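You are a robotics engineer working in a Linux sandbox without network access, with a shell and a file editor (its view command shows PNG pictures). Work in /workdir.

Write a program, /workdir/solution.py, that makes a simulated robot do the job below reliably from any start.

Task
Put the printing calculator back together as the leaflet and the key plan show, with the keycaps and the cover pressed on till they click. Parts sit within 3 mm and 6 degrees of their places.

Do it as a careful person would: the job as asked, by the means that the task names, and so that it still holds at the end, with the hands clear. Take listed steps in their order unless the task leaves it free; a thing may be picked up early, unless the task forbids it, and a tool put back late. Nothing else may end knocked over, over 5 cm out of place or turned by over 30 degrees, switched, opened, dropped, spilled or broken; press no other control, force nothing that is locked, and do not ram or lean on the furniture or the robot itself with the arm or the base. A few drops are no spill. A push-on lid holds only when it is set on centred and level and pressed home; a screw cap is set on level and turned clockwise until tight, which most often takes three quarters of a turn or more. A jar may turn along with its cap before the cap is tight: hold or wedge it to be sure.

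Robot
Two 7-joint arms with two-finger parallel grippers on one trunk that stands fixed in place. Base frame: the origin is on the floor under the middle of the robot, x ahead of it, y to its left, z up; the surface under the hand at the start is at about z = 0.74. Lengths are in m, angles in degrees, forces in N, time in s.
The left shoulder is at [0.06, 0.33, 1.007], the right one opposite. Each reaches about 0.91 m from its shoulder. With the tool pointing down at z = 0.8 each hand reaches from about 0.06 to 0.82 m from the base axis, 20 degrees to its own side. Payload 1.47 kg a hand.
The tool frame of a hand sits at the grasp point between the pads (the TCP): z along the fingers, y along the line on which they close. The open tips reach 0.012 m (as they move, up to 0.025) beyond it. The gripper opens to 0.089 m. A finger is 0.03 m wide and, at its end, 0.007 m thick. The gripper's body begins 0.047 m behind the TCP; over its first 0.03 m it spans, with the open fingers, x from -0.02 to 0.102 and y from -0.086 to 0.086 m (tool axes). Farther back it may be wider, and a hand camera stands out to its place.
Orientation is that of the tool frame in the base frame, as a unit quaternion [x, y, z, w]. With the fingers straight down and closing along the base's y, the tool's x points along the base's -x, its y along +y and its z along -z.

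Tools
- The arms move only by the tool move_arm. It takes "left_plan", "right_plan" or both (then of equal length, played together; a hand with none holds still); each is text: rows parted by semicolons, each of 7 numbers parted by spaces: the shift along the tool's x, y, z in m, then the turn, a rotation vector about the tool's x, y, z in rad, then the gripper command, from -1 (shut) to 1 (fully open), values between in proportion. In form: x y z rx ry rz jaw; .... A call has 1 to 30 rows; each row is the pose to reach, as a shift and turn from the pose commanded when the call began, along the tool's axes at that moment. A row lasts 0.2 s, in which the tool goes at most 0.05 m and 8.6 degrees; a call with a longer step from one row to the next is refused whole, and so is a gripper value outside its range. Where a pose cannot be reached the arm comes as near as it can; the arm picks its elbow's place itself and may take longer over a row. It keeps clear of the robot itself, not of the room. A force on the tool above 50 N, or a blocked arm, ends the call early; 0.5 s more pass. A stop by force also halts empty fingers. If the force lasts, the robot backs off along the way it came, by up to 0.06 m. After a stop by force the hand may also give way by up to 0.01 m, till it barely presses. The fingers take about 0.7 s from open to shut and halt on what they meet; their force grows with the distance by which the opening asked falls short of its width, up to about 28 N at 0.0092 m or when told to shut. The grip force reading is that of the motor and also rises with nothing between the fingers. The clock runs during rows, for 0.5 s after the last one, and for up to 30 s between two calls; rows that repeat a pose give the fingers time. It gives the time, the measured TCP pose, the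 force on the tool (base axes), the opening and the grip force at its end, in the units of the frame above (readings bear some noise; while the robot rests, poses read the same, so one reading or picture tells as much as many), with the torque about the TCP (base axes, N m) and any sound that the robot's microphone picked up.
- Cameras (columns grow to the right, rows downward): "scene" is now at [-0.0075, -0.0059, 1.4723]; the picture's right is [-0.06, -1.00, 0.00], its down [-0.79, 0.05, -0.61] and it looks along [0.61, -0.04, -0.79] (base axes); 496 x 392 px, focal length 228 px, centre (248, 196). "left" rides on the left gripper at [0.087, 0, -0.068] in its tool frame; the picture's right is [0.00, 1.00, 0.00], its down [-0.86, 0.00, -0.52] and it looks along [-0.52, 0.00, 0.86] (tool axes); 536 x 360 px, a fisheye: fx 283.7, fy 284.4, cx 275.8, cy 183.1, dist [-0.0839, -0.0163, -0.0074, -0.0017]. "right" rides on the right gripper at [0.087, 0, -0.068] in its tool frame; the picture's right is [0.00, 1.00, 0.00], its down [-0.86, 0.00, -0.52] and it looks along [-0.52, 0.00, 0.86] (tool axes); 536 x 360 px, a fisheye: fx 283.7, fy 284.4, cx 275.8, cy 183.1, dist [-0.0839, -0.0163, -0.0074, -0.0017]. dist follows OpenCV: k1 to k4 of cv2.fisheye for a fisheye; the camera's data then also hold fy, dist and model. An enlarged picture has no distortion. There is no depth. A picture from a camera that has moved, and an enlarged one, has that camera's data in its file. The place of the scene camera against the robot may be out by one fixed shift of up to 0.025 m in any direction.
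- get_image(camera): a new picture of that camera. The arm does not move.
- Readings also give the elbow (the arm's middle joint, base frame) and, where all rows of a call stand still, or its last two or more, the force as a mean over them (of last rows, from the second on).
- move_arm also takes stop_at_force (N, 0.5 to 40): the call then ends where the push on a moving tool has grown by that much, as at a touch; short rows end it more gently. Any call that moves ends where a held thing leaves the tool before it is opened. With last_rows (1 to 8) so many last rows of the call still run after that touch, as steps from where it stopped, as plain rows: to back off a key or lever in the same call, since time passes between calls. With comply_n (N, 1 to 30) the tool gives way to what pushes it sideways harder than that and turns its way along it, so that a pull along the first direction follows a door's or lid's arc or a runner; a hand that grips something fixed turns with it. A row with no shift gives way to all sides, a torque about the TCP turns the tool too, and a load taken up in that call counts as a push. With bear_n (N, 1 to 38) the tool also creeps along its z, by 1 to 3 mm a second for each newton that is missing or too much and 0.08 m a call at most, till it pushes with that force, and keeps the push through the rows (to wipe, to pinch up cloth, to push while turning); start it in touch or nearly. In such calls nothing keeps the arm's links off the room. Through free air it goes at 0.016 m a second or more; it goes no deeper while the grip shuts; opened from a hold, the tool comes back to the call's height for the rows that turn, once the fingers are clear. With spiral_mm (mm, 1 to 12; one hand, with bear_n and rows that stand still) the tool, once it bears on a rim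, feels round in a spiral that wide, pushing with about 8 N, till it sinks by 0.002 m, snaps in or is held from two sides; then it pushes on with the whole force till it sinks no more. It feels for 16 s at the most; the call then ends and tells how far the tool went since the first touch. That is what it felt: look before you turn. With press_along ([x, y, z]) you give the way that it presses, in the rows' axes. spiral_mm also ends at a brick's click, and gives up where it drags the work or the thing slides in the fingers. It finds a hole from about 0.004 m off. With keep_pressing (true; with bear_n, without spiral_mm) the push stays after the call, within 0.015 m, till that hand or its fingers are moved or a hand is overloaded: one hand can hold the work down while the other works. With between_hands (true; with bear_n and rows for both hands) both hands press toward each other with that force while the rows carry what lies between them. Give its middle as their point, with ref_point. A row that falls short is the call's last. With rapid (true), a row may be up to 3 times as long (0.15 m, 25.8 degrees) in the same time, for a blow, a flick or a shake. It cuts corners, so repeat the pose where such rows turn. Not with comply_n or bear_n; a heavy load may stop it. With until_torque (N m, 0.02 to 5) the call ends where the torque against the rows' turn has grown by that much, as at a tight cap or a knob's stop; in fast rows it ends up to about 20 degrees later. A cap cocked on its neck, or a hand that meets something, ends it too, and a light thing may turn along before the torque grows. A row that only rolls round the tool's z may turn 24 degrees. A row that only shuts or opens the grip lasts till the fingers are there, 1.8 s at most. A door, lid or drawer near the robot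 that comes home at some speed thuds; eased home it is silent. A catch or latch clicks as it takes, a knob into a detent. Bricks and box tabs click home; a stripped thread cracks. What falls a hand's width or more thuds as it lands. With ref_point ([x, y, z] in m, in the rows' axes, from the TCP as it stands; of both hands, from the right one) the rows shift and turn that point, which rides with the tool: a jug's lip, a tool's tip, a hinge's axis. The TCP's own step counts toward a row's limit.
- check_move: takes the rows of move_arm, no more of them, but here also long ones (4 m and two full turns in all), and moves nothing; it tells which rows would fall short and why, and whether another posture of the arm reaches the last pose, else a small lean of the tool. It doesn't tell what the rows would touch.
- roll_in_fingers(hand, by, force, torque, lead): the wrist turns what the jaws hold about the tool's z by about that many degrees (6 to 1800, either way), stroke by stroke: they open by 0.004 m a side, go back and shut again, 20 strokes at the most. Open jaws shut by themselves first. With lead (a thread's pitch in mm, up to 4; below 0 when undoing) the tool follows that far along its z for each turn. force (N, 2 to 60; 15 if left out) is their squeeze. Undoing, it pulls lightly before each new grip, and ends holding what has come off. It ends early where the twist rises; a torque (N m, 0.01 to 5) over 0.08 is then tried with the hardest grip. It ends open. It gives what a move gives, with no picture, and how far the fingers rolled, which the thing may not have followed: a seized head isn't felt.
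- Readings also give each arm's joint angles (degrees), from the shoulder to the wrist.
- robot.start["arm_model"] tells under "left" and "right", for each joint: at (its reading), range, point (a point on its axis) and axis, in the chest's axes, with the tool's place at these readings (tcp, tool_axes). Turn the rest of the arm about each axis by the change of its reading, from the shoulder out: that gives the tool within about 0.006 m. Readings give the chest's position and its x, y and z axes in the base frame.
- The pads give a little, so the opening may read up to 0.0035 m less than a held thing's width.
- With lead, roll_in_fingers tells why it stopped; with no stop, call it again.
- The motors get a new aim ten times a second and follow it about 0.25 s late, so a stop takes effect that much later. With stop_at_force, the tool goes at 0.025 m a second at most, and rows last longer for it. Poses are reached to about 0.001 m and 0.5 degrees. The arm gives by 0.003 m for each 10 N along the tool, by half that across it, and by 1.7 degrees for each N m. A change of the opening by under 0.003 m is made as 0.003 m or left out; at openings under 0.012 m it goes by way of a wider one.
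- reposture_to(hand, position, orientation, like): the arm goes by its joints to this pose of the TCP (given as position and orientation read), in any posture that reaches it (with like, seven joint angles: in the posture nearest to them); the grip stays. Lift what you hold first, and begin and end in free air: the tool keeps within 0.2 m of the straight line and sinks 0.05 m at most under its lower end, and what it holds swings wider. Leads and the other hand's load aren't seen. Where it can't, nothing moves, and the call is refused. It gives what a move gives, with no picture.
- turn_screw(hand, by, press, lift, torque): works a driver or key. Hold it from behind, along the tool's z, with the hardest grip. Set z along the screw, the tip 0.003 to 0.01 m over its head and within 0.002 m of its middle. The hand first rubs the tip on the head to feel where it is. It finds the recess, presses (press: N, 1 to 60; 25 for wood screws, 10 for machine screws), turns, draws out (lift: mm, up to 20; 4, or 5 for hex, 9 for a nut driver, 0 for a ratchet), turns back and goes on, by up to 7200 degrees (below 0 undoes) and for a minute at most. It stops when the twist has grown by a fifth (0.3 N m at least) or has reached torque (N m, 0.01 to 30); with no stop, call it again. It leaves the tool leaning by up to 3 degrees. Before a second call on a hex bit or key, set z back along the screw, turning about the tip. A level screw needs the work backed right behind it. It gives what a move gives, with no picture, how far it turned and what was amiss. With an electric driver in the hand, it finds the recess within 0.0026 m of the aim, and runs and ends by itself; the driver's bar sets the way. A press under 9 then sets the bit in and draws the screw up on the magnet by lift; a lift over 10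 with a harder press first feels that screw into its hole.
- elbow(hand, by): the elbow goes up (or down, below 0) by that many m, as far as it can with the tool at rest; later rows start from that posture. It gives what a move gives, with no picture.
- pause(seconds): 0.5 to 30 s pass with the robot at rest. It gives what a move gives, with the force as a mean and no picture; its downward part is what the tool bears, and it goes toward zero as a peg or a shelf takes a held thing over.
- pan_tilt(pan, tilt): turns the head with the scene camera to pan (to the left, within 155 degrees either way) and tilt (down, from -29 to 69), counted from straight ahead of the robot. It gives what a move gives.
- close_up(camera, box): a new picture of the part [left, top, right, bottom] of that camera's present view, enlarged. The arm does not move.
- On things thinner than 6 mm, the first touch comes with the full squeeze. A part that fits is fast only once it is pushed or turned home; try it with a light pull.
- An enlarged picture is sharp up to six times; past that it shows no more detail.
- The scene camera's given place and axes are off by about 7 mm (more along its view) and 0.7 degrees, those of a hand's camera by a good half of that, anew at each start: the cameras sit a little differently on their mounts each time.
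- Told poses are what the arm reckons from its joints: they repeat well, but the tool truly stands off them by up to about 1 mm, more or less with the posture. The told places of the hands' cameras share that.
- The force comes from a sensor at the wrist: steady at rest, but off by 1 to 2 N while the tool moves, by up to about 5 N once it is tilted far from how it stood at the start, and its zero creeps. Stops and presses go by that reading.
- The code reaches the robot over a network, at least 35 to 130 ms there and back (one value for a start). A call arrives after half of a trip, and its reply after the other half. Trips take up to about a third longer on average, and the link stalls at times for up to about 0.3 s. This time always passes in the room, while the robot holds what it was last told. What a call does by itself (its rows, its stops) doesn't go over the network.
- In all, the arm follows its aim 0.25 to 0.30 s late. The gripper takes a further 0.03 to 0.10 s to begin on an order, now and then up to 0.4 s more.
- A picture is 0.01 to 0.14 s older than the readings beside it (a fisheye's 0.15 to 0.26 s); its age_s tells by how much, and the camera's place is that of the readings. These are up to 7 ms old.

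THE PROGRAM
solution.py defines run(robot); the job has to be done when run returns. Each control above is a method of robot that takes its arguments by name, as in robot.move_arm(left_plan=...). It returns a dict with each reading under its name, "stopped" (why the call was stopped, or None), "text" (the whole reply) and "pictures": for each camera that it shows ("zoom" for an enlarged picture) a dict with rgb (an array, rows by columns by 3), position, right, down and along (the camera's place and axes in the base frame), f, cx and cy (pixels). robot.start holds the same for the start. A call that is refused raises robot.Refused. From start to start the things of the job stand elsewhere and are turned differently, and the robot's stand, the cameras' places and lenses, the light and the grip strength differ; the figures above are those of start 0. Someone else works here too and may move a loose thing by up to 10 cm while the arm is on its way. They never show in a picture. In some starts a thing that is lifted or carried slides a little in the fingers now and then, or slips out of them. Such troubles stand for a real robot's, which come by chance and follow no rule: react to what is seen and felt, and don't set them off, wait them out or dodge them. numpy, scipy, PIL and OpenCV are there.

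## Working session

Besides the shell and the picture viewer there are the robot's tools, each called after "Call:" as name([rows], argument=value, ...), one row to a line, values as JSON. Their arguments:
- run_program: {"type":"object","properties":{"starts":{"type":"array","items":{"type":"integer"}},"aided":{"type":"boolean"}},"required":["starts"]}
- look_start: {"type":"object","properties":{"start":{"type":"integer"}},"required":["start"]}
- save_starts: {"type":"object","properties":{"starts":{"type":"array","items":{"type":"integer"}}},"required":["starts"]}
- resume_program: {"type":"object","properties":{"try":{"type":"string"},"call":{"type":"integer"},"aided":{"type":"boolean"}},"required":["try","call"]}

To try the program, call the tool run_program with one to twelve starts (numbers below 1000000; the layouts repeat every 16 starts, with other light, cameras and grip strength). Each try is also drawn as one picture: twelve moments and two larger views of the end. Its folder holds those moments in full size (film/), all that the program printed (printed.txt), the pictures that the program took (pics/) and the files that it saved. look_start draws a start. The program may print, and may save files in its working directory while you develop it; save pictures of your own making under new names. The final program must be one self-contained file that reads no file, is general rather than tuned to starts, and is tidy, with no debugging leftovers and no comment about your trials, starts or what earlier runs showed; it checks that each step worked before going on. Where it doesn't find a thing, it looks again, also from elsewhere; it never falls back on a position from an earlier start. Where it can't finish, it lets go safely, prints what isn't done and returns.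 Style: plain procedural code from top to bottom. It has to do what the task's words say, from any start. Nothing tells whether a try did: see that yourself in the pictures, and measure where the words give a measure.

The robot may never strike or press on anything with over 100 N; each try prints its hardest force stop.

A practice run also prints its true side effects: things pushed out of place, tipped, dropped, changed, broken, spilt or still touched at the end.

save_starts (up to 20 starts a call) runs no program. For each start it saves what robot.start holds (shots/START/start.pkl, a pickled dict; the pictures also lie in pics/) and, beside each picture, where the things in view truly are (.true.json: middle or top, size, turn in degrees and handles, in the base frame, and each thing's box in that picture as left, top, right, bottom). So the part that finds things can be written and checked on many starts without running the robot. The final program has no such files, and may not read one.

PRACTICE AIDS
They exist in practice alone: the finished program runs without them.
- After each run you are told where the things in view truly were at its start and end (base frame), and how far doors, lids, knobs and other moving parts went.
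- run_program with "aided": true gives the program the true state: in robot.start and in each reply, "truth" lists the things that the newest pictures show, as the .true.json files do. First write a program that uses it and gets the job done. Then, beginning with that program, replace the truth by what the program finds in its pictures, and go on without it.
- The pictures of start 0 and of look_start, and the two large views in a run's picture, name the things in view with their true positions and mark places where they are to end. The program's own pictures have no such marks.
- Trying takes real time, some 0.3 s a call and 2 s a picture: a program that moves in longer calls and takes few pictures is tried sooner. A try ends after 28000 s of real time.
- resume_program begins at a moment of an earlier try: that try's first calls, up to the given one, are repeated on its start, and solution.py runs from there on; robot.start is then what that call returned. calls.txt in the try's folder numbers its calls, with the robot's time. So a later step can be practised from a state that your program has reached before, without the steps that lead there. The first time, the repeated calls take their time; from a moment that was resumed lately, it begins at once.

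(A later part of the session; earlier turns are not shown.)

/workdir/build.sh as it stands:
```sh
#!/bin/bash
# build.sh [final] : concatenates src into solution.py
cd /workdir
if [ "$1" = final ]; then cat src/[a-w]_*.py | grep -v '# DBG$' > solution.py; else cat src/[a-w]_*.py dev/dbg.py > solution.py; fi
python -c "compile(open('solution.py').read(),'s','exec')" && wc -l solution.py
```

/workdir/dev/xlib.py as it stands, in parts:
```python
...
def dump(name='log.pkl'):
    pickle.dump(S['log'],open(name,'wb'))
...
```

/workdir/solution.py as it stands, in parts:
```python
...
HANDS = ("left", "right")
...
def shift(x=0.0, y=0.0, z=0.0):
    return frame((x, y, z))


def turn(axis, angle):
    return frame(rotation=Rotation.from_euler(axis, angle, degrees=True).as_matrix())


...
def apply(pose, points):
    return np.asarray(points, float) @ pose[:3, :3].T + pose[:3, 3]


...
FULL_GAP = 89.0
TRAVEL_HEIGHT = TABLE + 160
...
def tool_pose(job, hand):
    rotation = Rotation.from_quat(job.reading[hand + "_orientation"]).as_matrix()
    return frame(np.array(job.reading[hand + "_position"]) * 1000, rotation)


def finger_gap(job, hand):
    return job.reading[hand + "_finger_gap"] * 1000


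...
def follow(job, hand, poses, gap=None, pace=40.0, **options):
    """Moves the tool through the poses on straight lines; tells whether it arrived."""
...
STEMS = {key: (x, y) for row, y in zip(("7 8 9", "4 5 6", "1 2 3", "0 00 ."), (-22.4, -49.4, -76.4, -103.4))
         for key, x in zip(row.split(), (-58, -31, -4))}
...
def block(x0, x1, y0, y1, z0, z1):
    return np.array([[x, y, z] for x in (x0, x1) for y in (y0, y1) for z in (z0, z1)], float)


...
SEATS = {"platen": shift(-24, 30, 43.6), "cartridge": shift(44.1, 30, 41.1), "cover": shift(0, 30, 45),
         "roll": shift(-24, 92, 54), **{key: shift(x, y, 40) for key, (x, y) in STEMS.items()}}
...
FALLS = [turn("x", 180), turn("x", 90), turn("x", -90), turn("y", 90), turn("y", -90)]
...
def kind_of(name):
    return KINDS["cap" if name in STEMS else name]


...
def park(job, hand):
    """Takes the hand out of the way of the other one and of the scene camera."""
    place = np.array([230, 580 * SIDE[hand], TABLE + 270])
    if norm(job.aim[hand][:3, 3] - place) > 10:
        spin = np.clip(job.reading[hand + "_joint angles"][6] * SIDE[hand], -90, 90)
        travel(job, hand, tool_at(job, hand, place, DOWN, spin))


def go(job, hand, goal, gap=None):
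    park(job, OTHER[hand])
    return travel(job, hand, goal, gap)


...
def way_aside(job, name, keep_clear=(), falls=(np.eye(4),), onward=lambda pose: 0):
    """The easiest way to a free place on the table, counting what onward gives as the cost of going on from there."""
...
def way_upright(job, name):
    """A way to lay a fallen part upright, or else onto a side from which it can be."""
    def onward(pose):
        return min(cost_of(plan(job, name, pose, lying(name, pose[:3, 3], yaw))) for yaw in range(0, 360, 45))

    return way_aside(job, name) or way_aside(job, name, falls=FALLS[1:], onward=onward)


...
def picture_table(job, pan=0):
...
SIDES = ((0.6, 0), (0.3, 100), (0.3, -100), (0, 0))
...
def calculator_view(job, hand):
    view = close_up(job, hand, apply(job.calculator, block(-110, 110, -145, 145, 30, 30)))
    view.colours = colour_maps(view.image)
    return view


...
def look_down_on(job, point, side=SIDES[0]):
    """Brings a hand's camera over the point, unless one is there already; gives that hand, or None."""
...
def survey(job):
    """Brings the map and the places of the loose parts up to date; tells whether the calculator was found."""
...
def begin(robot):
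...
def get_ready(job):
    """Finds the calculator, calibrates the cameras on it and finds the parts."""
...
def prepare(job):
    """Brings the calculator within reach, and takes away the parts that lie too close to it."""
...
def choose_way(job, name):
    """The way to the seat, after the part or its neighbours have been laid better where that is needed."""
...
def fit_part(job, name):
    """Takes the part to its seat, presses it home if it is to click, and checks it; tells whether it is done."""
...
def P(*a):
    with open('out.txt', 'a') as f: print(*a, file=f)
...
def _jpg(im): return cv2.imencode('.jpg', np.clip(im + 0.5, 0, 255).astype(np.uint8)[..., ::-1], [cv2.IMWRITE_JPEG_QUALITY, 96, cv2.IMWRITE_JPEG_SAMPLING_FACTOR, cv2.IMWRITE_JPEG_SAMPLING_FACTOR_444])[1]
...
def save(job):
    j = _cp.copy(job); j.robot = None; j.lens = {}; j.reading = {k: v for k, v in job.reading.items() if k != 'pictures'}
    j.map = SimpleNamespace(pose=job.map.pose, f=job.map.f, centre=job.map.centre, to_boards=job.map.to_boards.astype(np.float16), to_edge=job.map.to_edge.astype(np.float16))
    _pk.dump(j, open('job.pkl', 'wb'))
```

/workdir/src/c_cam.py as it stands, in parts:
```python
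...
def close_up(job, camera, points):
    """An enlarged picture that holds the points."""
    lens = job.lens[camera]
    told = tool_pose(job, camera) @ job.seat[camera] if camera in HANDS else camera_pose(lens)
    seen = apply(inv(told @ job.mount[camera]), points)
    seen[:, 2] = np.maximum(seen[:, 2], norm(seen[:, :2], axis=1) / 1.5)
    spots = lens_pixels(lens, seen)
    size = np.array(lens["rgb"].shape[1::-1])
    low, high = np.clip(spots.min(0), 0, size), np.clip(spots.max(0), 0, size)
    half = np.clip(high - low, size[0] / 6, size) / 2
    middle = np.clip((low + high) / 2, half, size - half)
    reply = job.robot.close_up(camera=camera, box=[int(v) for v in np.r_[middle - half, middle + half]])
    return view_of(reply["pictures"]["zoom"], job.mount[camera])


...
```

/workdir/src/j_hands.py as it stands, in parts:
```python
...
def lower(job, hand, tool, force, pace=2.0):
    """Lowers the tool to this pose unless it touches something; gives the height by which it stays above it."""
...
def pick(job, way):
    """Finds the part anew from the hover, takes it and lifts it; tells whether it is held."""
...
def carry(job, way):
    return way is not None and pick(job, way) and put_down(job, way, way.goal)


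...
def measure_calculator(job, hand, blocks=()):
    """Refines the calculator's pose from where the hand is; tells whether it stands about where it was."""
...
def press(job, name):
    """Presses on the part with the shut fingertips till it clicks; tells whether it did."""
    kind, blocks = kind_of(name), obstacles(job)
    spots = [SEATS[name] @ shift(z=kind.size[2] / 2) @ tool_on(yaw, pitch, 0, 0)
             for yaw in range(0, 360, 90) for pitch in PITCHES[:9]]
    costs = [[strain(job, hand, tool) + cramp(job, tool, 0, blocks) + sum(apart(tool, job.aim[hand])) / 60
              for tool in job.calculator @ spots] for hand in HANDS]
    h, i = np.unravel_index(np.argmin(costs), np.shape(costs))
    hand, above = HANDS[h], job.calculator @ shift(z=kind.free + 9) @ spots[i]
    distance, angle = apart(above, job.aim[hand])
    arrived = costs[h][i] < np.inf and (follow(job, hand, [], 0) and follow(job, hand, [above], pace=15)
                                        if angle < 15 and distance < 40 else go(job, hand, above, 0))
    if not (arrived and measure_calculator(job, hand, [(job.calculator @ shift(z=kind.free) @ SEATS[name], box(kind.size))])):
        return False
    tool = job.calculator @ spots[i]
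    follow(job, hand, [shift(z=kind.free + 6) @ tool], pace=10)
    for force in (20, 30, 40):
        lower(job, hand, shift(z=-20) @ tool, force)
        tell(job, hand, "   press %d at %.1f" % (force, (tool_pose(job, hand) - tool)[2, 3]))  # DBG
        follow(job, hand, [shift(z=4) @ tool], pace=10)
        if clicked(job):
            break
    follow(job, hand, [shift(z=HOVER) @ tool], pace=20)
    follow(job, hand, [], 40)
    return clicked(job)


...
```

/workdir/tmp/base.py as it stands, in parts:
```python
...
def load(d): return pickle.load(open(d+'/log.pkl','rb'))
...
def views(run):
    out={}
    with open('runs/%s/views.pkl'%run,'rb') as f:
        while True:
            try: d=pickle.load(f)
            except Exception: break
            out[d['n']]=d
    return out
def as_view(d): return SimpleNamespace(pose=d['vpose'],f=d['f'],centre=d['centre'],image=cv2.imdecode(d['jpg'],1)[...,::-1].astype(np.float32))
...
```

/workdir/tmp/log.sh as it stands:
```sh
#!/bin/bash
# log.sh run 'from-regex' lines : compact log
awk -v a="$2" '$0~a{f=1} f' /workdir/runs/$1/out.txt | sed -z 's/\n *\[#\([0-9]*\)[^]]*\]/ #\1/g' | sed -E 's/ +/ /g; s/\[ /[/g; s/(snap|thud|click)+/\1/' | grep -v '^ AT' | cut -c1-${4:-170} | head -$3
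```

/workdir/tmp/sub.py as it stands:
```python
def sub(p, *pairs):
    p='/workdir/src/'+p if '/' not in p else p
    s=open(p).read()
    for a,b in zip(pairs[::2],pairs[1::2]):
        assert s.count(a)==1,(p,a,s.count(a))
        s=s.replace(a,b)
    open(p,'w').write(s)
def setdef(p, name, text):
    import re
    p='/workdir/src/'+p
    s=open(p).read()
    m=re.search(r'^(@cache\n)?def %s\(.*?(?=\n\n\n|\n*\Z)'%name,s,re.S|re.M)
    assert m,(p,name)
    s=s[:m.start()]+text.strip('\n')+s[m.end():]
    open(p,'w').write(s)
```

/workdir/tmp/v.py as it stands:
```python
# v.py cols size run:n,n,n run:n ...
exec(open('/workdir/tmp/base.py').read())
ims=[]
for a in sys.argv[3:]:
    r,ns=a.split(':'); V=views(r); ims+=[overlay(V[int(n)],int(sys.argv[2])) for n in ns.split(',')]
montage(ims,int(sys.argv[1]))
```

```bash
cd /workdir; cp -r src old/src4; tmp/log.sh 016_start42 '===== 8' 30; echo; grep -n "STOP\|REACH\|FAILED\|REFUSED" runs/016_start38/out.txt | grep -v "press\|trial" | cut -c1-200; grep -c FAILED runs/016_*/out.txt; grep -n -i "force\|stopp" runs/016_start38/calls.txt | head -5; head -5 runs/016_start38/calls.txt
```

```text
===== 8 0 460.5
 plan 8 right cost 2.6 [-0. -0. 26.08 -127.28 127.28 0. ] [505. 31.] [438. -17.] [550.1 -181.67 787.25]
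 located 8 score 1.01 share 0.96 [530.64 8.76 747.85 -0. -0.01 156.51] off [-1.37 0.49 0.25] up [-0. -0. 1.] #61
 read 8 0.99 facing 0.85
 down short 0.2 r t 469.8 err [0.26 0.25 0.17] 0.13 F [-0.2, -0.1, 0.6] gap 0.0259 snap q 
 shut r t 471.0 err [0.36 0.25 0.27] 0.13 F [-0.1, -0.1, 1.1] gap 0.0181 snap q 
 lifted r t 472.8 err [-0.04 0.25 -0.13] 0.13 F [-0.3, 0.0, 0.3] gap 0.0181 snap q 
 arrived r t 476.3 err [0. 0. 0.] 0.00 F [-0.5, -0.1, 0.6] gap 0.0 STOP snap q 
 put down r t 476.3 err [0. 0. 0.] 0.00 F [-0.5, -0.1, 0.6] gap 0.0 STOP snap q 
 FAILED 8
===== 8 1 476.3
 calculator found 0.8963855421686747
 rest 0.7370062165839844
survey: kept ['.', '1', '00', '5', '6', '2', '0', '4', '9', '3'] leads [] #62
 sweep [680. -90. 740.] [('cap', [792.0, -233.0])] #63
 located cap score 0.65 share 0.49 [801.6 -231.13 747.49 -0. -0. 22.16] off [10.1 1.87 -0.01] up [0. -0. 1.] #64
 read . 0.22 facing 1.00
 located cap score 0.70 share 0.42 [799.98 -231.15 747.51 -0. 0. 20.04] off [8.48 1.85 0.01] up [-0. -0. 1.] #65
 read . 0.02 facing 0.79
 located cap score 0.63 share 0.22 [796.79 -237.24 747.48 0.01 -0. 137.22] off [5.29 -4.24 -0.02] up [0. 0. 1.] #66
 read 7 -0.00 facing 0.81
 located cap score 0.58 share 0.31 [805.11 -227.29 749. -86.44 -29.55 29.55] off [13.61 5.71 1.5 ] up [0. -1. -0.] #67
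 read . 0.24 facing 0.13
 sweep [680. -270. 740.] [('cap', [792.0, -238.0]), ('cap', [830.0, -344.0])] #68
 located cap score 0.65 share 0.39 [800.2 -231.55 749. 16.05 -88.96 16.05] off [8.7 5.95 1.5 ] up [1. 0. -0.] #69
 read . 0.18 facing 0.02
 located cap score 0.71 share 0.38 [799.81 -231.11 747.52 -0. 0. 20.14] off [8.31 6.39 0.02] up [-0. -0. 1.] #70
 read . 0.03 facing 0.81
 located cap score 0.64 share 0.25 [798.11 -235.62 747.49 0. 0. 47.55] off [6.61 1.88 -0.01] up [0. 0. 1.] #71
 read . 0.05 facing 0.80

87:   set down l t 232.4 err [0. 0. 0.] 0.00 F [-0.5, 0.3, 0.3] gap 0.018 STOP   q 
runs/016_start28/out.txt:1
runs/016_start29/out.txt:3
runs/016_start30/out.txt:3
runs/016_start31/out.txt:1
runs/016_start32/out.txt:0
runs/016_start33/out.txt:0
runs/016_start34/out.txt:1
runs/016_start35/out.txt:0
runs/016_start36/out.txt:0
runs/016_start37/out.txt:1
runs/016_start38/out.txt:0
runs/016_start42/out.txt:3
1 2.2 s reposture_to
2 4.0 s reposture_to
3 5.2 s move_arm
4 7.0 s reposture_to
5 8.9 s reposture_to
```

View /workdir/runs/016_start42/film.png

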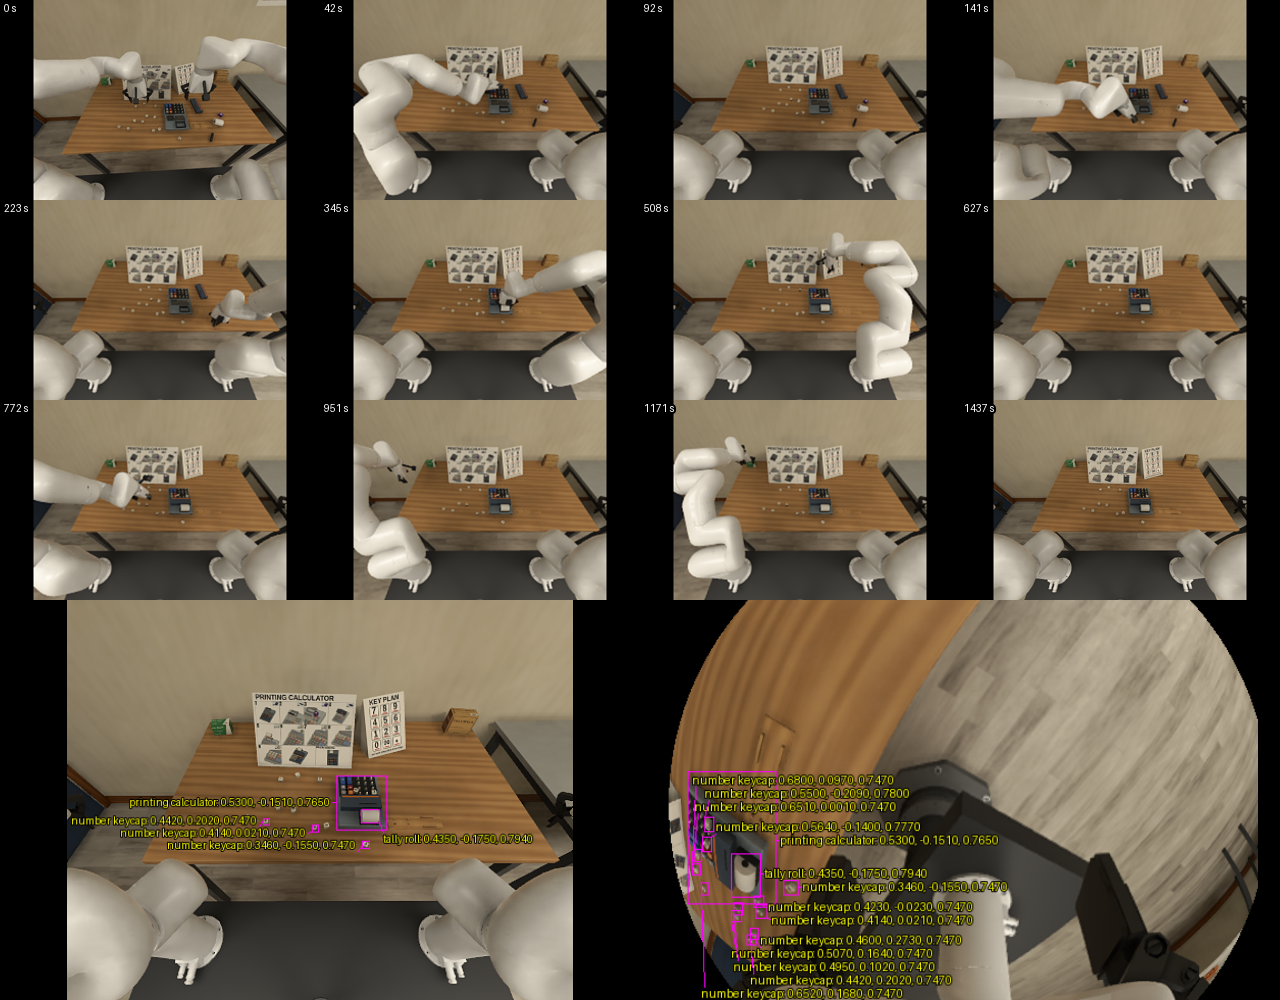

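```bash
cd /workdir; for s in 28 29 30 31 34 37 42; do echo "## $s"; sed -z 's/\n *\[#\([0-9]*\)[^]]*\]/ #\1/g' runs/016_start$s/out.txt | sed -E 's/ +/ /g; s/\[ /[/g; s/(snap|thud|click)+/\1/' | grep -B4 "FAILED" | cut -c1-160; done; echo; grep -n "N" runs/016_start38/calls.txt | head; tmp/log.sh 016_start38 'draw near' 75 150 | tail -32
```

```text
## 28
 seated cartridge share 0.87 [-0.5 -0.99 0.07 -0.14 1.49 -0.04] #32
===== cover 0 290.5
 plan cover right cost 1.2 [0. -0. 25.26 -180. 0. 0. ] [538. -51.] [545. -115.] [622.41 -74.99 786.16]
 located cover score 0.36 share 0.18 [666.37 -416.18 755.05 -0.01 0.02 -60.18] off [-1.38 -1.24 -0.01] up [-0. -0. 1.] #33
 FAILED cover
## 29
 located cover score 0.61 share 0.97 [603.88 -336.2 755.47 0.06 -0.04 169.88] off [-0.07 0.39 -0.04] up [0. -0. 1.] #32
 down short -0.2 r t 262.3 err [-0.3 0.32 -0.23] 0.14 F [0.0, 0.5, -0.4] gap 0.064 q 
 shut r t 264.3 err [-0.1 -0.48 0.17] 0.17 F [-0.1, 0.2, -0.1] gap 0.0561 q 
 lifted r t 265.5 err [0. 0. 0.] 0.00 F [0.3, 0.3, -0.4] gap 0.0109 STOP q 
 FAILED cover
--
 located roll score 1.04 share 1.00 [428.19 -530.89 764.79 0.02 -0. 159.68] off [-0.32 -0.49 0.36] up [0. -0. 1.] #43
 down short 0.0 r t 338.2 err [0.01 0.59 0.04] 0.21 F [-0.1, 0.6, 0.1] gap 0.0647 snap q 
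 shut r t 340.0 err [0.01 0.59 0.24] 0.21 F [-0.4, 0.5, 0.3] gap 0.0568 snap q 
 lifted r t 341.6 err [0. 0. 0.] 0.00 F [0.2, 0.1, -0.2] gap 0.0 STOP snap q 
 FAILED roll
--
 seated 9 share 1.00 [0.12 0.12 0.41 -0.27 -0. 0.41] #76
===== 4 0 519.0
 plan 4 right cost 3.0 [-0. -0. 26.08 -127.28 127.28 0. ] [605. 85.] [395. -45.] [482.89 -129.75 786.86]
 not spotted 4 [] #77
 FAILED 4
## 30
 arrived r t 328.6 err [0. 0. 0.] 0.00 F [0.5, -0.2, -0.4] gap 0.0036 STOP snap q 
 AT [713.6 -214.5 900.9] [10.8, 42.9, -1.4, 66.1, 1.0, 70.8, 86.4] stopped in row 4 (right hand): the held thing left the tool; the commanded pose is now the me
 put down r t 328.6 err [0. 0. 0.] 0.00 F [0.5, -0.2, -0.4] gap 0.0036 STOP snap q 
 AT [713.6 -214.5 900.9] [10.8, 42.9, -1.4, 66.1, 1.0, 70.8, 86.4] stopped in row 4 (right hand): the held thing left the tool; the commanded pose is now the me
 FAILED roll
--
 located 4 score 1.00 share 0.99 [565.69 280.91 747.82 -0.01 0.02 -33.7 ] off [0.46 0.55 0.17] up [-0. -0. 1.] #74
 read 4 0.99 facing 0.87
 down short -0.5 l t 530.8 err [0.14 0.25 -0.5 ] 0.14 F [0.2, 0.4, -0.3] gap 0.026 snap q 
 shut l t 532.2 err [0.14 0.25 -0.4 ] 0.14 F [0.3, 0.3, -0.1] gap 0.0 snap q 
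 FAILED 4
--
 held 4 share 1.00 (0.0, 0.0) change [0.77 0.12 -0.71 -0.1 0.62 0.46] #78
 calc share 0.41 change [0.81 -1.63 0.62 0.01 0.02 0.91] #79
 put down l t 577.1 err [-0.43 0.04 0. ] 0.26 F [0.2, 0.6, -0.6] gap 0.018 snap q 
 set down l t 580.8 err [-0.03 0.04 0.7 ] 0.21 F [-0.1, 0.6, 2.4] gap 0.018 snap q 
 FAILED 4
## 31
 read 6 0.99 facing 0.83
 down short 0.6 l t 559.4 err [-0.43 0.16 0.56] 0.12 F [-0.3, 0.0, -0.5] gap 0.026 snap q 
 shut l t 560.6 err [-0.33 0.16 0.66] 0.12 F [-0.5, 0.1, -0.5] gap 0.0179 snap q 
 lifted l t 562.2 err [0. 0. 0.] 0.00 F [-0.4, 0.2, -0.8] gap 0.0 STOP snap q 
 FAILED 6
## 34
 seated platen share 0.78 [0.41 -0.39 -0.27 0. 0.03 -0.23] #24
===== cartridge 0 214.8
 plan cartridge left cost 3.7 [-5.5 -0. 26.92 179.32 -0. 15.69] [633. 20.] [591. -59.] [634.22 -55.95 781.3 ]
 not spotted cartridge [] #25
 FAILED cartridge
## 37
 located 0 score 1.04 share 0.90 [672.91 185.19 747.72 0.01 -0.02 -132.14] off [0.35 -0.37 0.18] up [-0. 0. 1.] #120
 read 0 0.98 facing 0.86
 down short 0.0 l t 773.8 err [0.33 -0.16 0. ] 0.24 F [-0.5, -0.2, -0.7] gap 0.026 snap q 
 shut l t 775.2 err [0.33 -0.16 0. ] 0.15 F [-0.2, 0.1, -0.7] gap 0.0 snap q 
 FAILED 0
## 42
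 arrived r t 364.8 err [0. 0. 0.] 0.00 F [0.8, -2.0, -0.2] gap 0.0 STOP q 
 AT [573.5 -69.1 905.1] [25.1, 23.3, 2.3, 96.6, -1.0, 59.9, 88.4] stopped (right hand): the held thing left the tool; the commanded pose is now the measured one
 put down r t 364.8 err [0. 0. 0.] 0.00 F [0.8, -2.0, -0.2] gap 0.0 STOP q 
 AT [573.5 -69.1 905.1] [25.1, 23.3, 2.3, 96.6, -1.0, 59.9, 88.4] stopped (right hand): the held thing left the tool; the commanded pose is now the measured one
 FAILED 7
--
 located 7 score 1.06 share 1.00 [583.48 -26.44 748.07 -0. 0.01 -88.05] off [-0.99 -0.67 0.5 ] up [-0. -0. 1.] #50
 read 7 0.99 facing 0.82
 down short 0.0 r t 395.3 err [0.11 -0.19 0.05] 0.01 F [-0.6, 0.0, 1.0] gap 0.0257 q 
 shut r t 396.5 err [0.11 -0.09 0.05] 0.01 F [-0.5, 0.0, 1.2] gap 0.0 q 
 FAILED 7
--
 arrived r t 476.3 err [0. 0. 0.] 0.00 F [-0.5, -0.1, 0.6] gap 0.0 STOP snap q 
 AT [550.2 -180.5 899.4] [17.0, 11.9, -0.1, 113.8, 0.2, 53.9, 16.3] stopped (right hand): the held thing left the tool; the commanded pose is now the measured o
 put down r t 476.3 err [0. 0. 0.] 0.00 F [-0.5, -0.1, 0.6] gap 0.0 STOP snap q 
 AT [550.2 -180.5 899.4] [17.0, 11.9, -0.1, 113.8, 0.2, 53.9, 16.3] stopped (right hand): the held thing left the tool; the commanded pose is now the measured o
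 FAILED 8

 read 9 0.99 facing 0.85
 down short -0.4 r t 328.6 err [0.24 0.01 -0.35] 0.07 F [0.3, 0.1, -0.1] gap 0.024 q 
 shut r t 330.2 err [0.24 -0.09 -0.35] 0.07 F [0.3, 0.0, 0.0] gap 0.018 q 
 lifted r t 331.8 err [-0.16 -0.09 -0.05] 0.07 F [0.1, 0.0, -0.2] gap 0.018 q 
 put down r t 338.4 err [0.25 -0.36 0.37] 0.17 F [-0.3, 0.1, -0.1] gap 0.018 q 
 set down r t 341.8 err [0.35 -0.36 0.47] 0.17 F [0.0, 0.3, 0.4] gap 0.018 q 
 calc share 0.85 change [-1.01 0.14 -0.45 0. 0.01 0.01] #24
 down short -0.2 r t 353.6 err [-0.17 0.09 -0.17] 0.29 F [-0.6, 0.8, 0.4] gap 0.0451 q 
 shut r t 354.8 err [-0.17 1.09 0.23] 0.13 F [0.3, 2.7, 0.4] gap 0.0372 q 
 pulled r t 363.2 err [6.32 -4.51 2.53] 1.17 F [7.1, -1.8, 1.9] gap 0.0372 q 
 calculator found 0.9147465437788018
 rest 0.8167591250133568
survey: kept ['cover', 'roll', 'cartridge', 'platen', '1', '.', '6', '4', '2', '3', '00', '5', '0', '9', '8', '7'] leads [('cap', [757.0, 270.0])] #25
===== platen 0 375.9
 plan platen right cost 0.9 [-0. 0. 20.04 0. 180. 0. ] [614. 43.] [595. -28.] [678.13 -71.59 784.29]
 located platen score 0.86 share 0.72 [749.21 -320.92 747.84 -0. 0. 43.5 ] off [-0.22 -0.38 -0.04] up [-0. 0. 1.] #26
 down short 0.2 r t 393.6 err [0.28 0.42 0.22] 0.12 F [0.1, 0.3, 0.2] gap 0.024 q 
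 shut r t 394.8 err [0.28 0.52 0.22] 0.12 F [0.1, 0.3, 0.3] gap 0.0161 q 
 lifted r t 396.6 err [-0.52 0.12 0.22] 0.12 F [0.1, 0.1, 0.1] gap 0.0161 q 
 arrived r t 402.2 err [-0.15 0.37 -0.15] 0.39 F [-0.2, 0.1, -0.2] gap 0.0161 q 
 held platen share 0.77 (0.0, 0.0) change [0.78 1.11 0.77 -0. 1.4 -0.09] #27
 calc share 0.68 change [-1.42 0.1 -0.41 0.02 -0.05 0. ] #28
 held platen share 0.67 (0.0, 3.0) change [-1.49 -0.02 2.45 -0. -0.09 -0.16] #29
 calc share 0.65 change [0.22 0.21 0.21 0.02 -0.05 0.07] #30
 trial [0. 0.] short 9.7 r t 408.0 err [0. 0. 0.] 0.00 F [-0.3, -0.4, 0.5] gap 0.0156 STOP q 
 trial [0.9 0. ] short -0.6 r t 413.2 err [-0.54 0.15 -0.61] 0.41 F [-0.4, 1.4, -1.0] gap 0.0156 q 
 calc share 0.65 change [-0.05 0.15 -0.08 -0. -0.04 0.01] #31
 seated platen share 0.75 [0.06 -0.3 -0.15 0. -0.33 -0.23] #32
===== cartridge 0 415.8
 plan cartridge right cost 6.5 [0. 10.82 28.26 116.4 -116.4 20.53] [589. 12.] [494. 68.] [611.66 -65.85 781.59]
 located cartridge score 0.87 share 0.95 [803.66 -210.55 750.89 -0.01 -0.01 108.58] off [-0.52 -0.18 -0.28] up [-0. -0. 1.] #33
 down short 0.2 r t 425.7 err [-0.09 0.19 0.16] 0.12 F [-0.4, 0.5, 0.3] gap 0.0337 q 
```

```bash
cd /workdir; grep -v "s \(move_arm\|reposture_to\|close_up\|pan_tilt\|get_image\)$" runs/016_start38/calls.txt | head; grep -n "press" runs/016_start38/out.txt | cut -c1-140; grep -h "press" runs/016_*/out.txt | awk '{print $2, ($0 ~ /snap/)}' | sort | uniq -c; tmp/log.sh 016_start38 'draw near' 14 150
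```

```text
195:   press 20 at 1.4 r t 480.8 err [0. 0. 0.] 0.00 F [-0.3, 0.1, 2.0] gap 0.0 STOP   q 
196:   press 30 at 0.1 r t 485.1 err [0. 0. 0.] 0.00 F [-1.4, -0.5, 2.7] gap 0.0 STOP  snap q 
252:   press 20 at 1.0 r t 599.7 err [0. 0. 0.] 0.00 F [-1.0, 0.3, 1.5] gap 0.0 STOP  snap q 
277:   press 20 at 1.3 l t 651.2 err [0. 0. 0.] 0.00 F [-0.7, 0.1, 0.6] gap 0.0 STOP  snap q 
302:   press 20 at 0.8 r t 698.5 err [0. 0. 0.] 0.00 F [-0.2, 0.1, 0.5] gap 0.0 STOP  snap q 
327:   press 20 at 2.6 l t 747.3 err [0. 0. 0.] 0.00 F [-1.7, 0.5, 1.9] gap 0.0 STOP   q 
328:   press 30 at 1.4 l t 751.9 err [0. 0. 0.] 0.00 F [-1.2, 0.3, 1.9] gap 0.0 STOP  snap q 
353:   press 20 at 0.7 l t 791.9 err [0. 0. 0.] 0.00 F [-0.4, 0.4, 0.3] gap 0.0 STOP  snap q 
378:   press 20 at 1.7 l t 830.4 err [0. 0. 0.] 0.00 F [-0.9, 1.0, 0.9] gap 0.0 STOP   q 
379:   press 30 at 0.8 l t 834.9 err [0. 0. 0.] 0.00 F [-0.6, 0.3, 0.7] gap 0.0 STOP  snap q 
404:   press 20 at 2.4 l t 880.5 err [0. 0. 0.] 0.00 F [-1.0, -0.1, 1.4] gap 0.0 STOP   q 
405:   press 30 at 1.3 l t 887.8 err [0. 0. 0.] 0.00 F [-1.8, 0.4, 2.7] gap 0.0 STOP  snap q 
430:   press 20 at 0.4 l t 927.2 err [0. 0. 0.] 0.00 F [0.1, 0.6, 0.2] gap 0.0 STOP  snap q 
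455:   press 20 at 1.1 l t 967.5 err [0. 0. 0.] 0.00 F [-0.2, 0.1, -0.2] gap 0.0 STOP  snap q 
480:   press 20 at 1.1 l t 1011.4 err [0. 0. 0.] 0.00 F [-0.1, -0.1, 1.2] gap 0.0 STOP  snap q 
505:   press 20 at 1.4 l t 1050.7 err [0. 0. 0.] 0.00 F [-0.5, 0.3, 0.8] gap 0.0 STOP   q 
506:   press 30 at 0.2 l t 1055.2 err [0. 0. 0.] 0.00 F [0.0, -0.3, -0.2] gap 0.0 STOP  snap q 
531:   press 20 at 1.1 l t 1093.4 err [0. 0. 0.] 0.00 F [-0.8, 0.4, 0.9] gap 0.0 STOP   q 
532:   press 30 at 0.0 l t 1097.7 err [0. 0. 0.] 0.00 F [-1.6, 0.8, 2.4] gap 0.0 STOP  snap q 
     63 20 0
     82 20 1
     63 30 1
draw near [-166.8 0. 0. ] ['00', '2', '4', '8', '0', '9']
 plan 00 right cost 0.9 [-0. -0. 22.58 -127.28 127.28 0. ] [537. -21.] [596. -0.] [540. 140. 747.5]
 located 00 score 1.02 share 0.92 [636.6 -121.99 747.85 -0.05 -0. 88.47] off [0.27 -0.37 0.2 ] up [-0. -0. 1.] #18
 read 00 0.99 facing 0.85
 down short 0.1 r t 186.0 err [0.41 -0.22 0.07] 0.12 F [0.1, -0.2, 0.4] gap 0.0255 q 
 shut r t 187.2 err [0.41 -0.22 0.17] 0.12 F [0.1, -0.2, 0.4] gap 0.018 q 
 lifted r t 188.8 err [-0.09 -0.12 0.57] 0.22 F [-0.3, -0.1, -0.1] gap 0.018 q 
 put down r t 193.7 err [-0.08 -0.01 0.05] 0.17 F [0.1, -0.5, -0.1] gap 0.018 q 
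 set down r t 197.3 err [0.02 -0.01 0.15] 0.12 F [0.2, 0.2, 1.1] gap 0.018 q 
 plan 2 left cost 0.6 [-0. 0. 22.58 0. 180. 0. ] [628. -4.] [465. 15.] [600. 300. 747.5]
 located 2 score 1.01 share 0.75 [678.4 -8.31 749.25 -1.5 1.27 147.4 ] off [0.99 0.19 1.76] up [-0.02 0.01 1. ] #19
 read 2 0.97 facing 0.83
 down short 0.3 l t 220.5 err [-0.08 0.03 0.28] 0.23 F [-0.5, 0.2, -0.2] gap 0.026 q 
 shut l t 221.7 err [-0.18 0.03 0.28] 0.23 F [-0.7, 0.3, -0.3] gap 0.018 q 
```

```bash
cd /workdir; python tmp/v.py 4 380 016_start42:62,49,50,61 016_start30:76,77,78,79 016_start38:27,29,31,32
```

```text
(no output)
```

View /workdir/tmp/a.png

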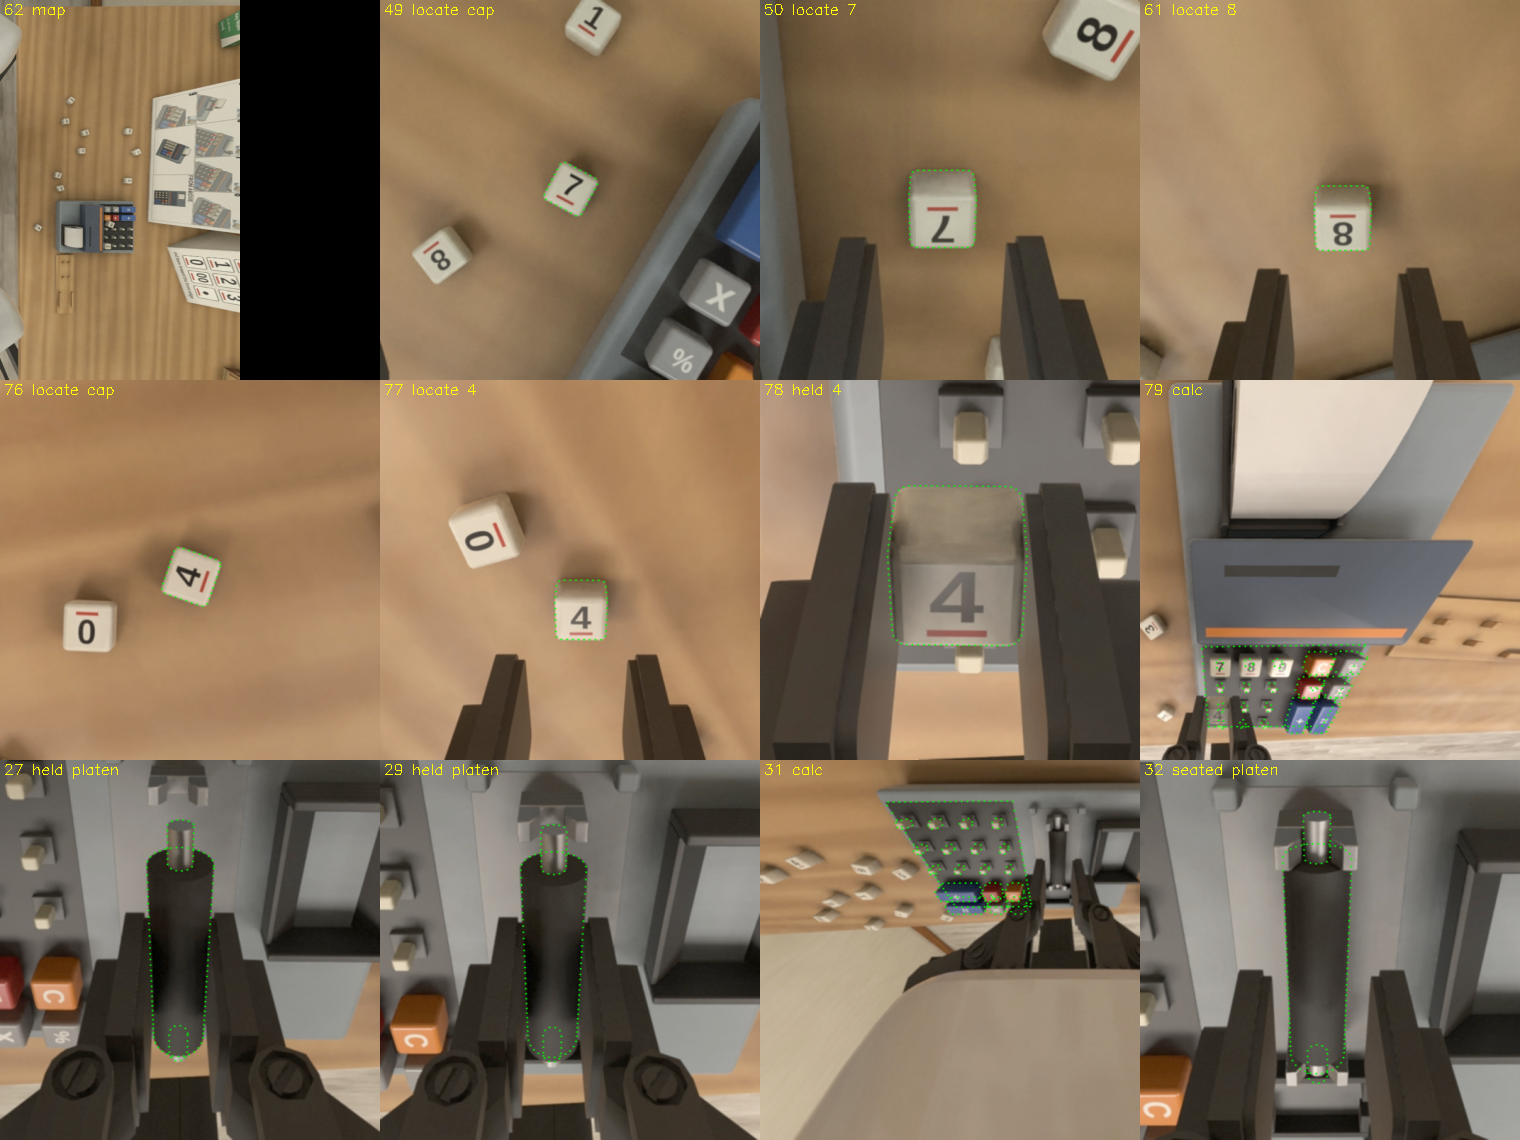

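```bash
cd /workdir; python - <<'EOF'
import json
d=json.load(open('shots/0/pics/000_scene.true.json')); print(d.keys()); 
for t in d['things'][:5]: print(t)
EOF
awk '$2>878 && $2<892' runs/016_start38/calls.txt; grep -n "truth" dev/*.py | head -5; python - <<'EOF'
exec(open('/workdir/tmp/base.py').read())
V=views('016_start30')
for n in (76,77,78,79): v=as_view(V[n]); print(v.image.shape,v.f)
EOF
```

```text
dict_keys(['time_s', 'things'])
{'name': 'printing calculator', 'centre': [0.545, 0.0, 0.765], 'size': [0.17, 0.244, 0.051], 'yaw': -90.0, 'tilt': 0, 'foot_top_z': [0.74, 0.791], 'box': [221, 169, 267, 224]}
{'name': 'platen roller', 'centre': [0.523, -0.156, 0.751], 'size': [0.082, 0.016, 0.016], 'yaw': 69.0, 'tilt': 13, 'foot_top_z': [0.738, 0.765], 'box': [272, 196, 293, 202]}
{'name': 'ink cartridge', 'centre': [0.618, -0.264, 0.751], 'size': [0.026, 0.03, 0.022], 'yaw': 113.0, 'tilt': 0, 'foot_top_z': [0.74, 0.762], 'box': [300, 175, 310, 185]}
{'name': 'tally roll', 'centre': [0.467, -0.415, 0.764], 'size': [0.057, 0.048, 0.048], 'yaw': 0.0, 'tilt': 0, 'foot_top_z': [0.74, 0.788], 'box': [344, 196, 363, 216]}
{'name': 'number keycap', 'centre': [0.457, 0.298, 0.747], 'size': [0.018, 0.018, 0.015], 'yaw': -180.0, 'tilt': 0, 'foot_top_z': [0.74, 0.755], 'box': [161, 216, 167, 222]}
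627 880.5 s move_arm
628 881.7 s move_arm
629 885.3 s move_arm
630 887.8 s move_arm
631 889.0 s move_arm
632 890.6 s move_arm
dev/e1.py:3:    print(robot.start['truth'])
dev/e1.py:14:    print(r['truth'])
dev/e7.py:7:    truth=r['truth']
dev/e7.py:11:    if isinstance(truth,dict): truth=truth['things']
dev/e7.py:12:    P(len(truth),[t['name'] for t in truth if 'key' not in t['name']])
(536, 536, 3) 761.5
(536, 536, 3) 589.8
(536, 536, 3) 1145.2
(536, 536, 3) 197.6
```

```bash
cd /workdir; python - <<'EOF'
exec(open('tmp/sub.py').read())
sub('j_hands.py','''        lower(job, hand, shift(z=-20) @ tool, force)
''','''        follow(job, hand, [shift(z=-22) @ tool], pace=2, stop_at_force=force)
''')
sub('c_cam.py','''    seen[:, 2] = np.maximum(seen[:, 2], norm(seen[:, :2], axis=1) / 1.5)
''','''    seen[:, 2] = np.maximum(seen[:, 2], norm(seen[:, :2], axis=1) / 0.9)
''')
EOF
cat > dev/x20.py <<'EOF'

def truth_now(job):
    t = job.robot.get_image(camera='scene')['truth']
    return t['things'] if isinstance(t, dict) else t

def vrec(job, hand, view):
    return dict(jpg=_jpg(view.image), vpose=view.pose, f=view.f, centre=view.centre, tool=tool_pose(job, hand) if hand else None, gap=finger_gap(job, hand) if hand else None)

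TNAME = {'number keycap': 'cap', 'platen roller': 'platen', 'ink cartridge': 'cartridge', 'tally roll': 'roll', 'printer cover': 'cover'}
FALLEN = []
def truth_for(job, name, things):
    kind = 'cap' if name in STEMS else name
    known = [p[:3, 3] for n, p in job.loose.items() if n != name] + [(job.calculator @ SEATS[n])[:3, 3] for n in job.fitted] + FALLEN
    c = [t for t in things if TNAME.get(t['name']) == kind]
    if kind == 'cap': c = [t for t in c if min(norm(np.array(t['centre']) * 1000 - k) for k in known) > 7]
    return c[0] if c else None

def last_truth(job, hand):
    t = job.robot.get_image(camera=hand)['truth']
    return t['things'] if isinstance(t, dict) else t

def record(job, name, tag):
    rec = dict(name=name, tag=tag, wide=[], zoom=[], calculator=job.calculator, fitted=list(job.fitted), loose=dict(job.loose), rest=job.rest, fallen=list(FALLEN))
    hand = look_down_on(job, apply(job.calculator, (0, 0, 40)))
    if hand:
        measure_calculator(job, hand); rec['calculator'] = job.calculator
        rec['wide'].append(vrec(job, hand, calculator_view(job, hand)))
    t = hand and truth_for(job, name, last_truth(job, hand))
    picture_table(job)
    rec['scene'] = vrec(job, None, calculator_view(job, 'scene'))
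    t = t or truth_for(job, name, truth_now(job))
    rec['truth'] = t
    P('RECORD', name, tag, t)
    if t and t['centre'][2] > 0.7:
        at = np.array(t['centre']) * 1000
        FALLEN.append(at)
        span = norm(kind_of(name).size[:2]) / 2 + 45
        for side in SIDES:
            hand = look_down_on(job, at + (3, -4, 0), side)
            if hand: rec['zoom'].append(vrec(job, hand, close_up(job, hand, block(-span, span, -span, span, 0, 0) + at)))
    with open('drops.pkl', 'ab') as f: _pk.dump(rec, f)

def turn_test(job, name):
    for falls in (FALLS[1:], FALLS[:1], None, None):
        if name not in job.loose: survey(job)
        if name not in job.loose: P('TURN lost', name); return
        t0 = _tm.process_time()
        way = way_aside(job, name, falls=falls) if falls else way_upright(job, name)
        P('TURN', name, 'from', job.loose[name][2, :3], 'to', way and way.goal[2, :3], 'cpu', _tm.process_time() - t0)
        ok = carry(job, way)
        if way:
            t = truth_for(job, name, last_truth(job, way.hand))
            P('TURN result', ok, t and (t['centre'], t['tilt'], t['yaw']), way.goal[:3, 3])

def run(robot):
    job = begin(robot)
    rng = np.random.default_rng(int(robot.start['pictures']['scene']['rgb'].astype(int).sum()))
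    if not get_ready(job): return
    save(job); prepare(job)
    names = list(SEATS)
    turn_test(job, rng.choice(['.', '00', '0', 'cartridge']))
    m = int(rng.choice([0, 0, 1, 2, 3, 4, 4, 5, 7, 9]))
    for name in names[:m]:
        if fit_part(job, name): job.fitted.append(name)
    for name in names[m:m + (1 if m in (2, 3) else 2 if m < 2 else 0)] + names[max(m, 4):max(m, 4) + (4 if m > 3 else 2)]:
        if name not in job.loose: continue
        way = choose_way(job, name)
        if not (way and pick(job, way)): continue
        tool = way.goal @ inv(way.held)
        goal = shift(*np.r_[rng.uniform(-45, 45, 2), 0]) @ tool @ turn('z', rng.uniform(-40, 40)) @ turn('y', rng.uniform(-12, 12))
        goal[2, 3] = TRAVEL_HEIGHT - rng.choice([0, 0, 40])
        go(job, way.hand, goal)
        follow(job, way.hand, [], FULL_GAP)
        job.robot.pause(seconds=2)
        record(job, name, 'drop')
    for hand in HANDS: park(job, hand)
EOF
./build.sh; cat dev/x20.py >> solution.py
```

```text
1573 solution.py
```

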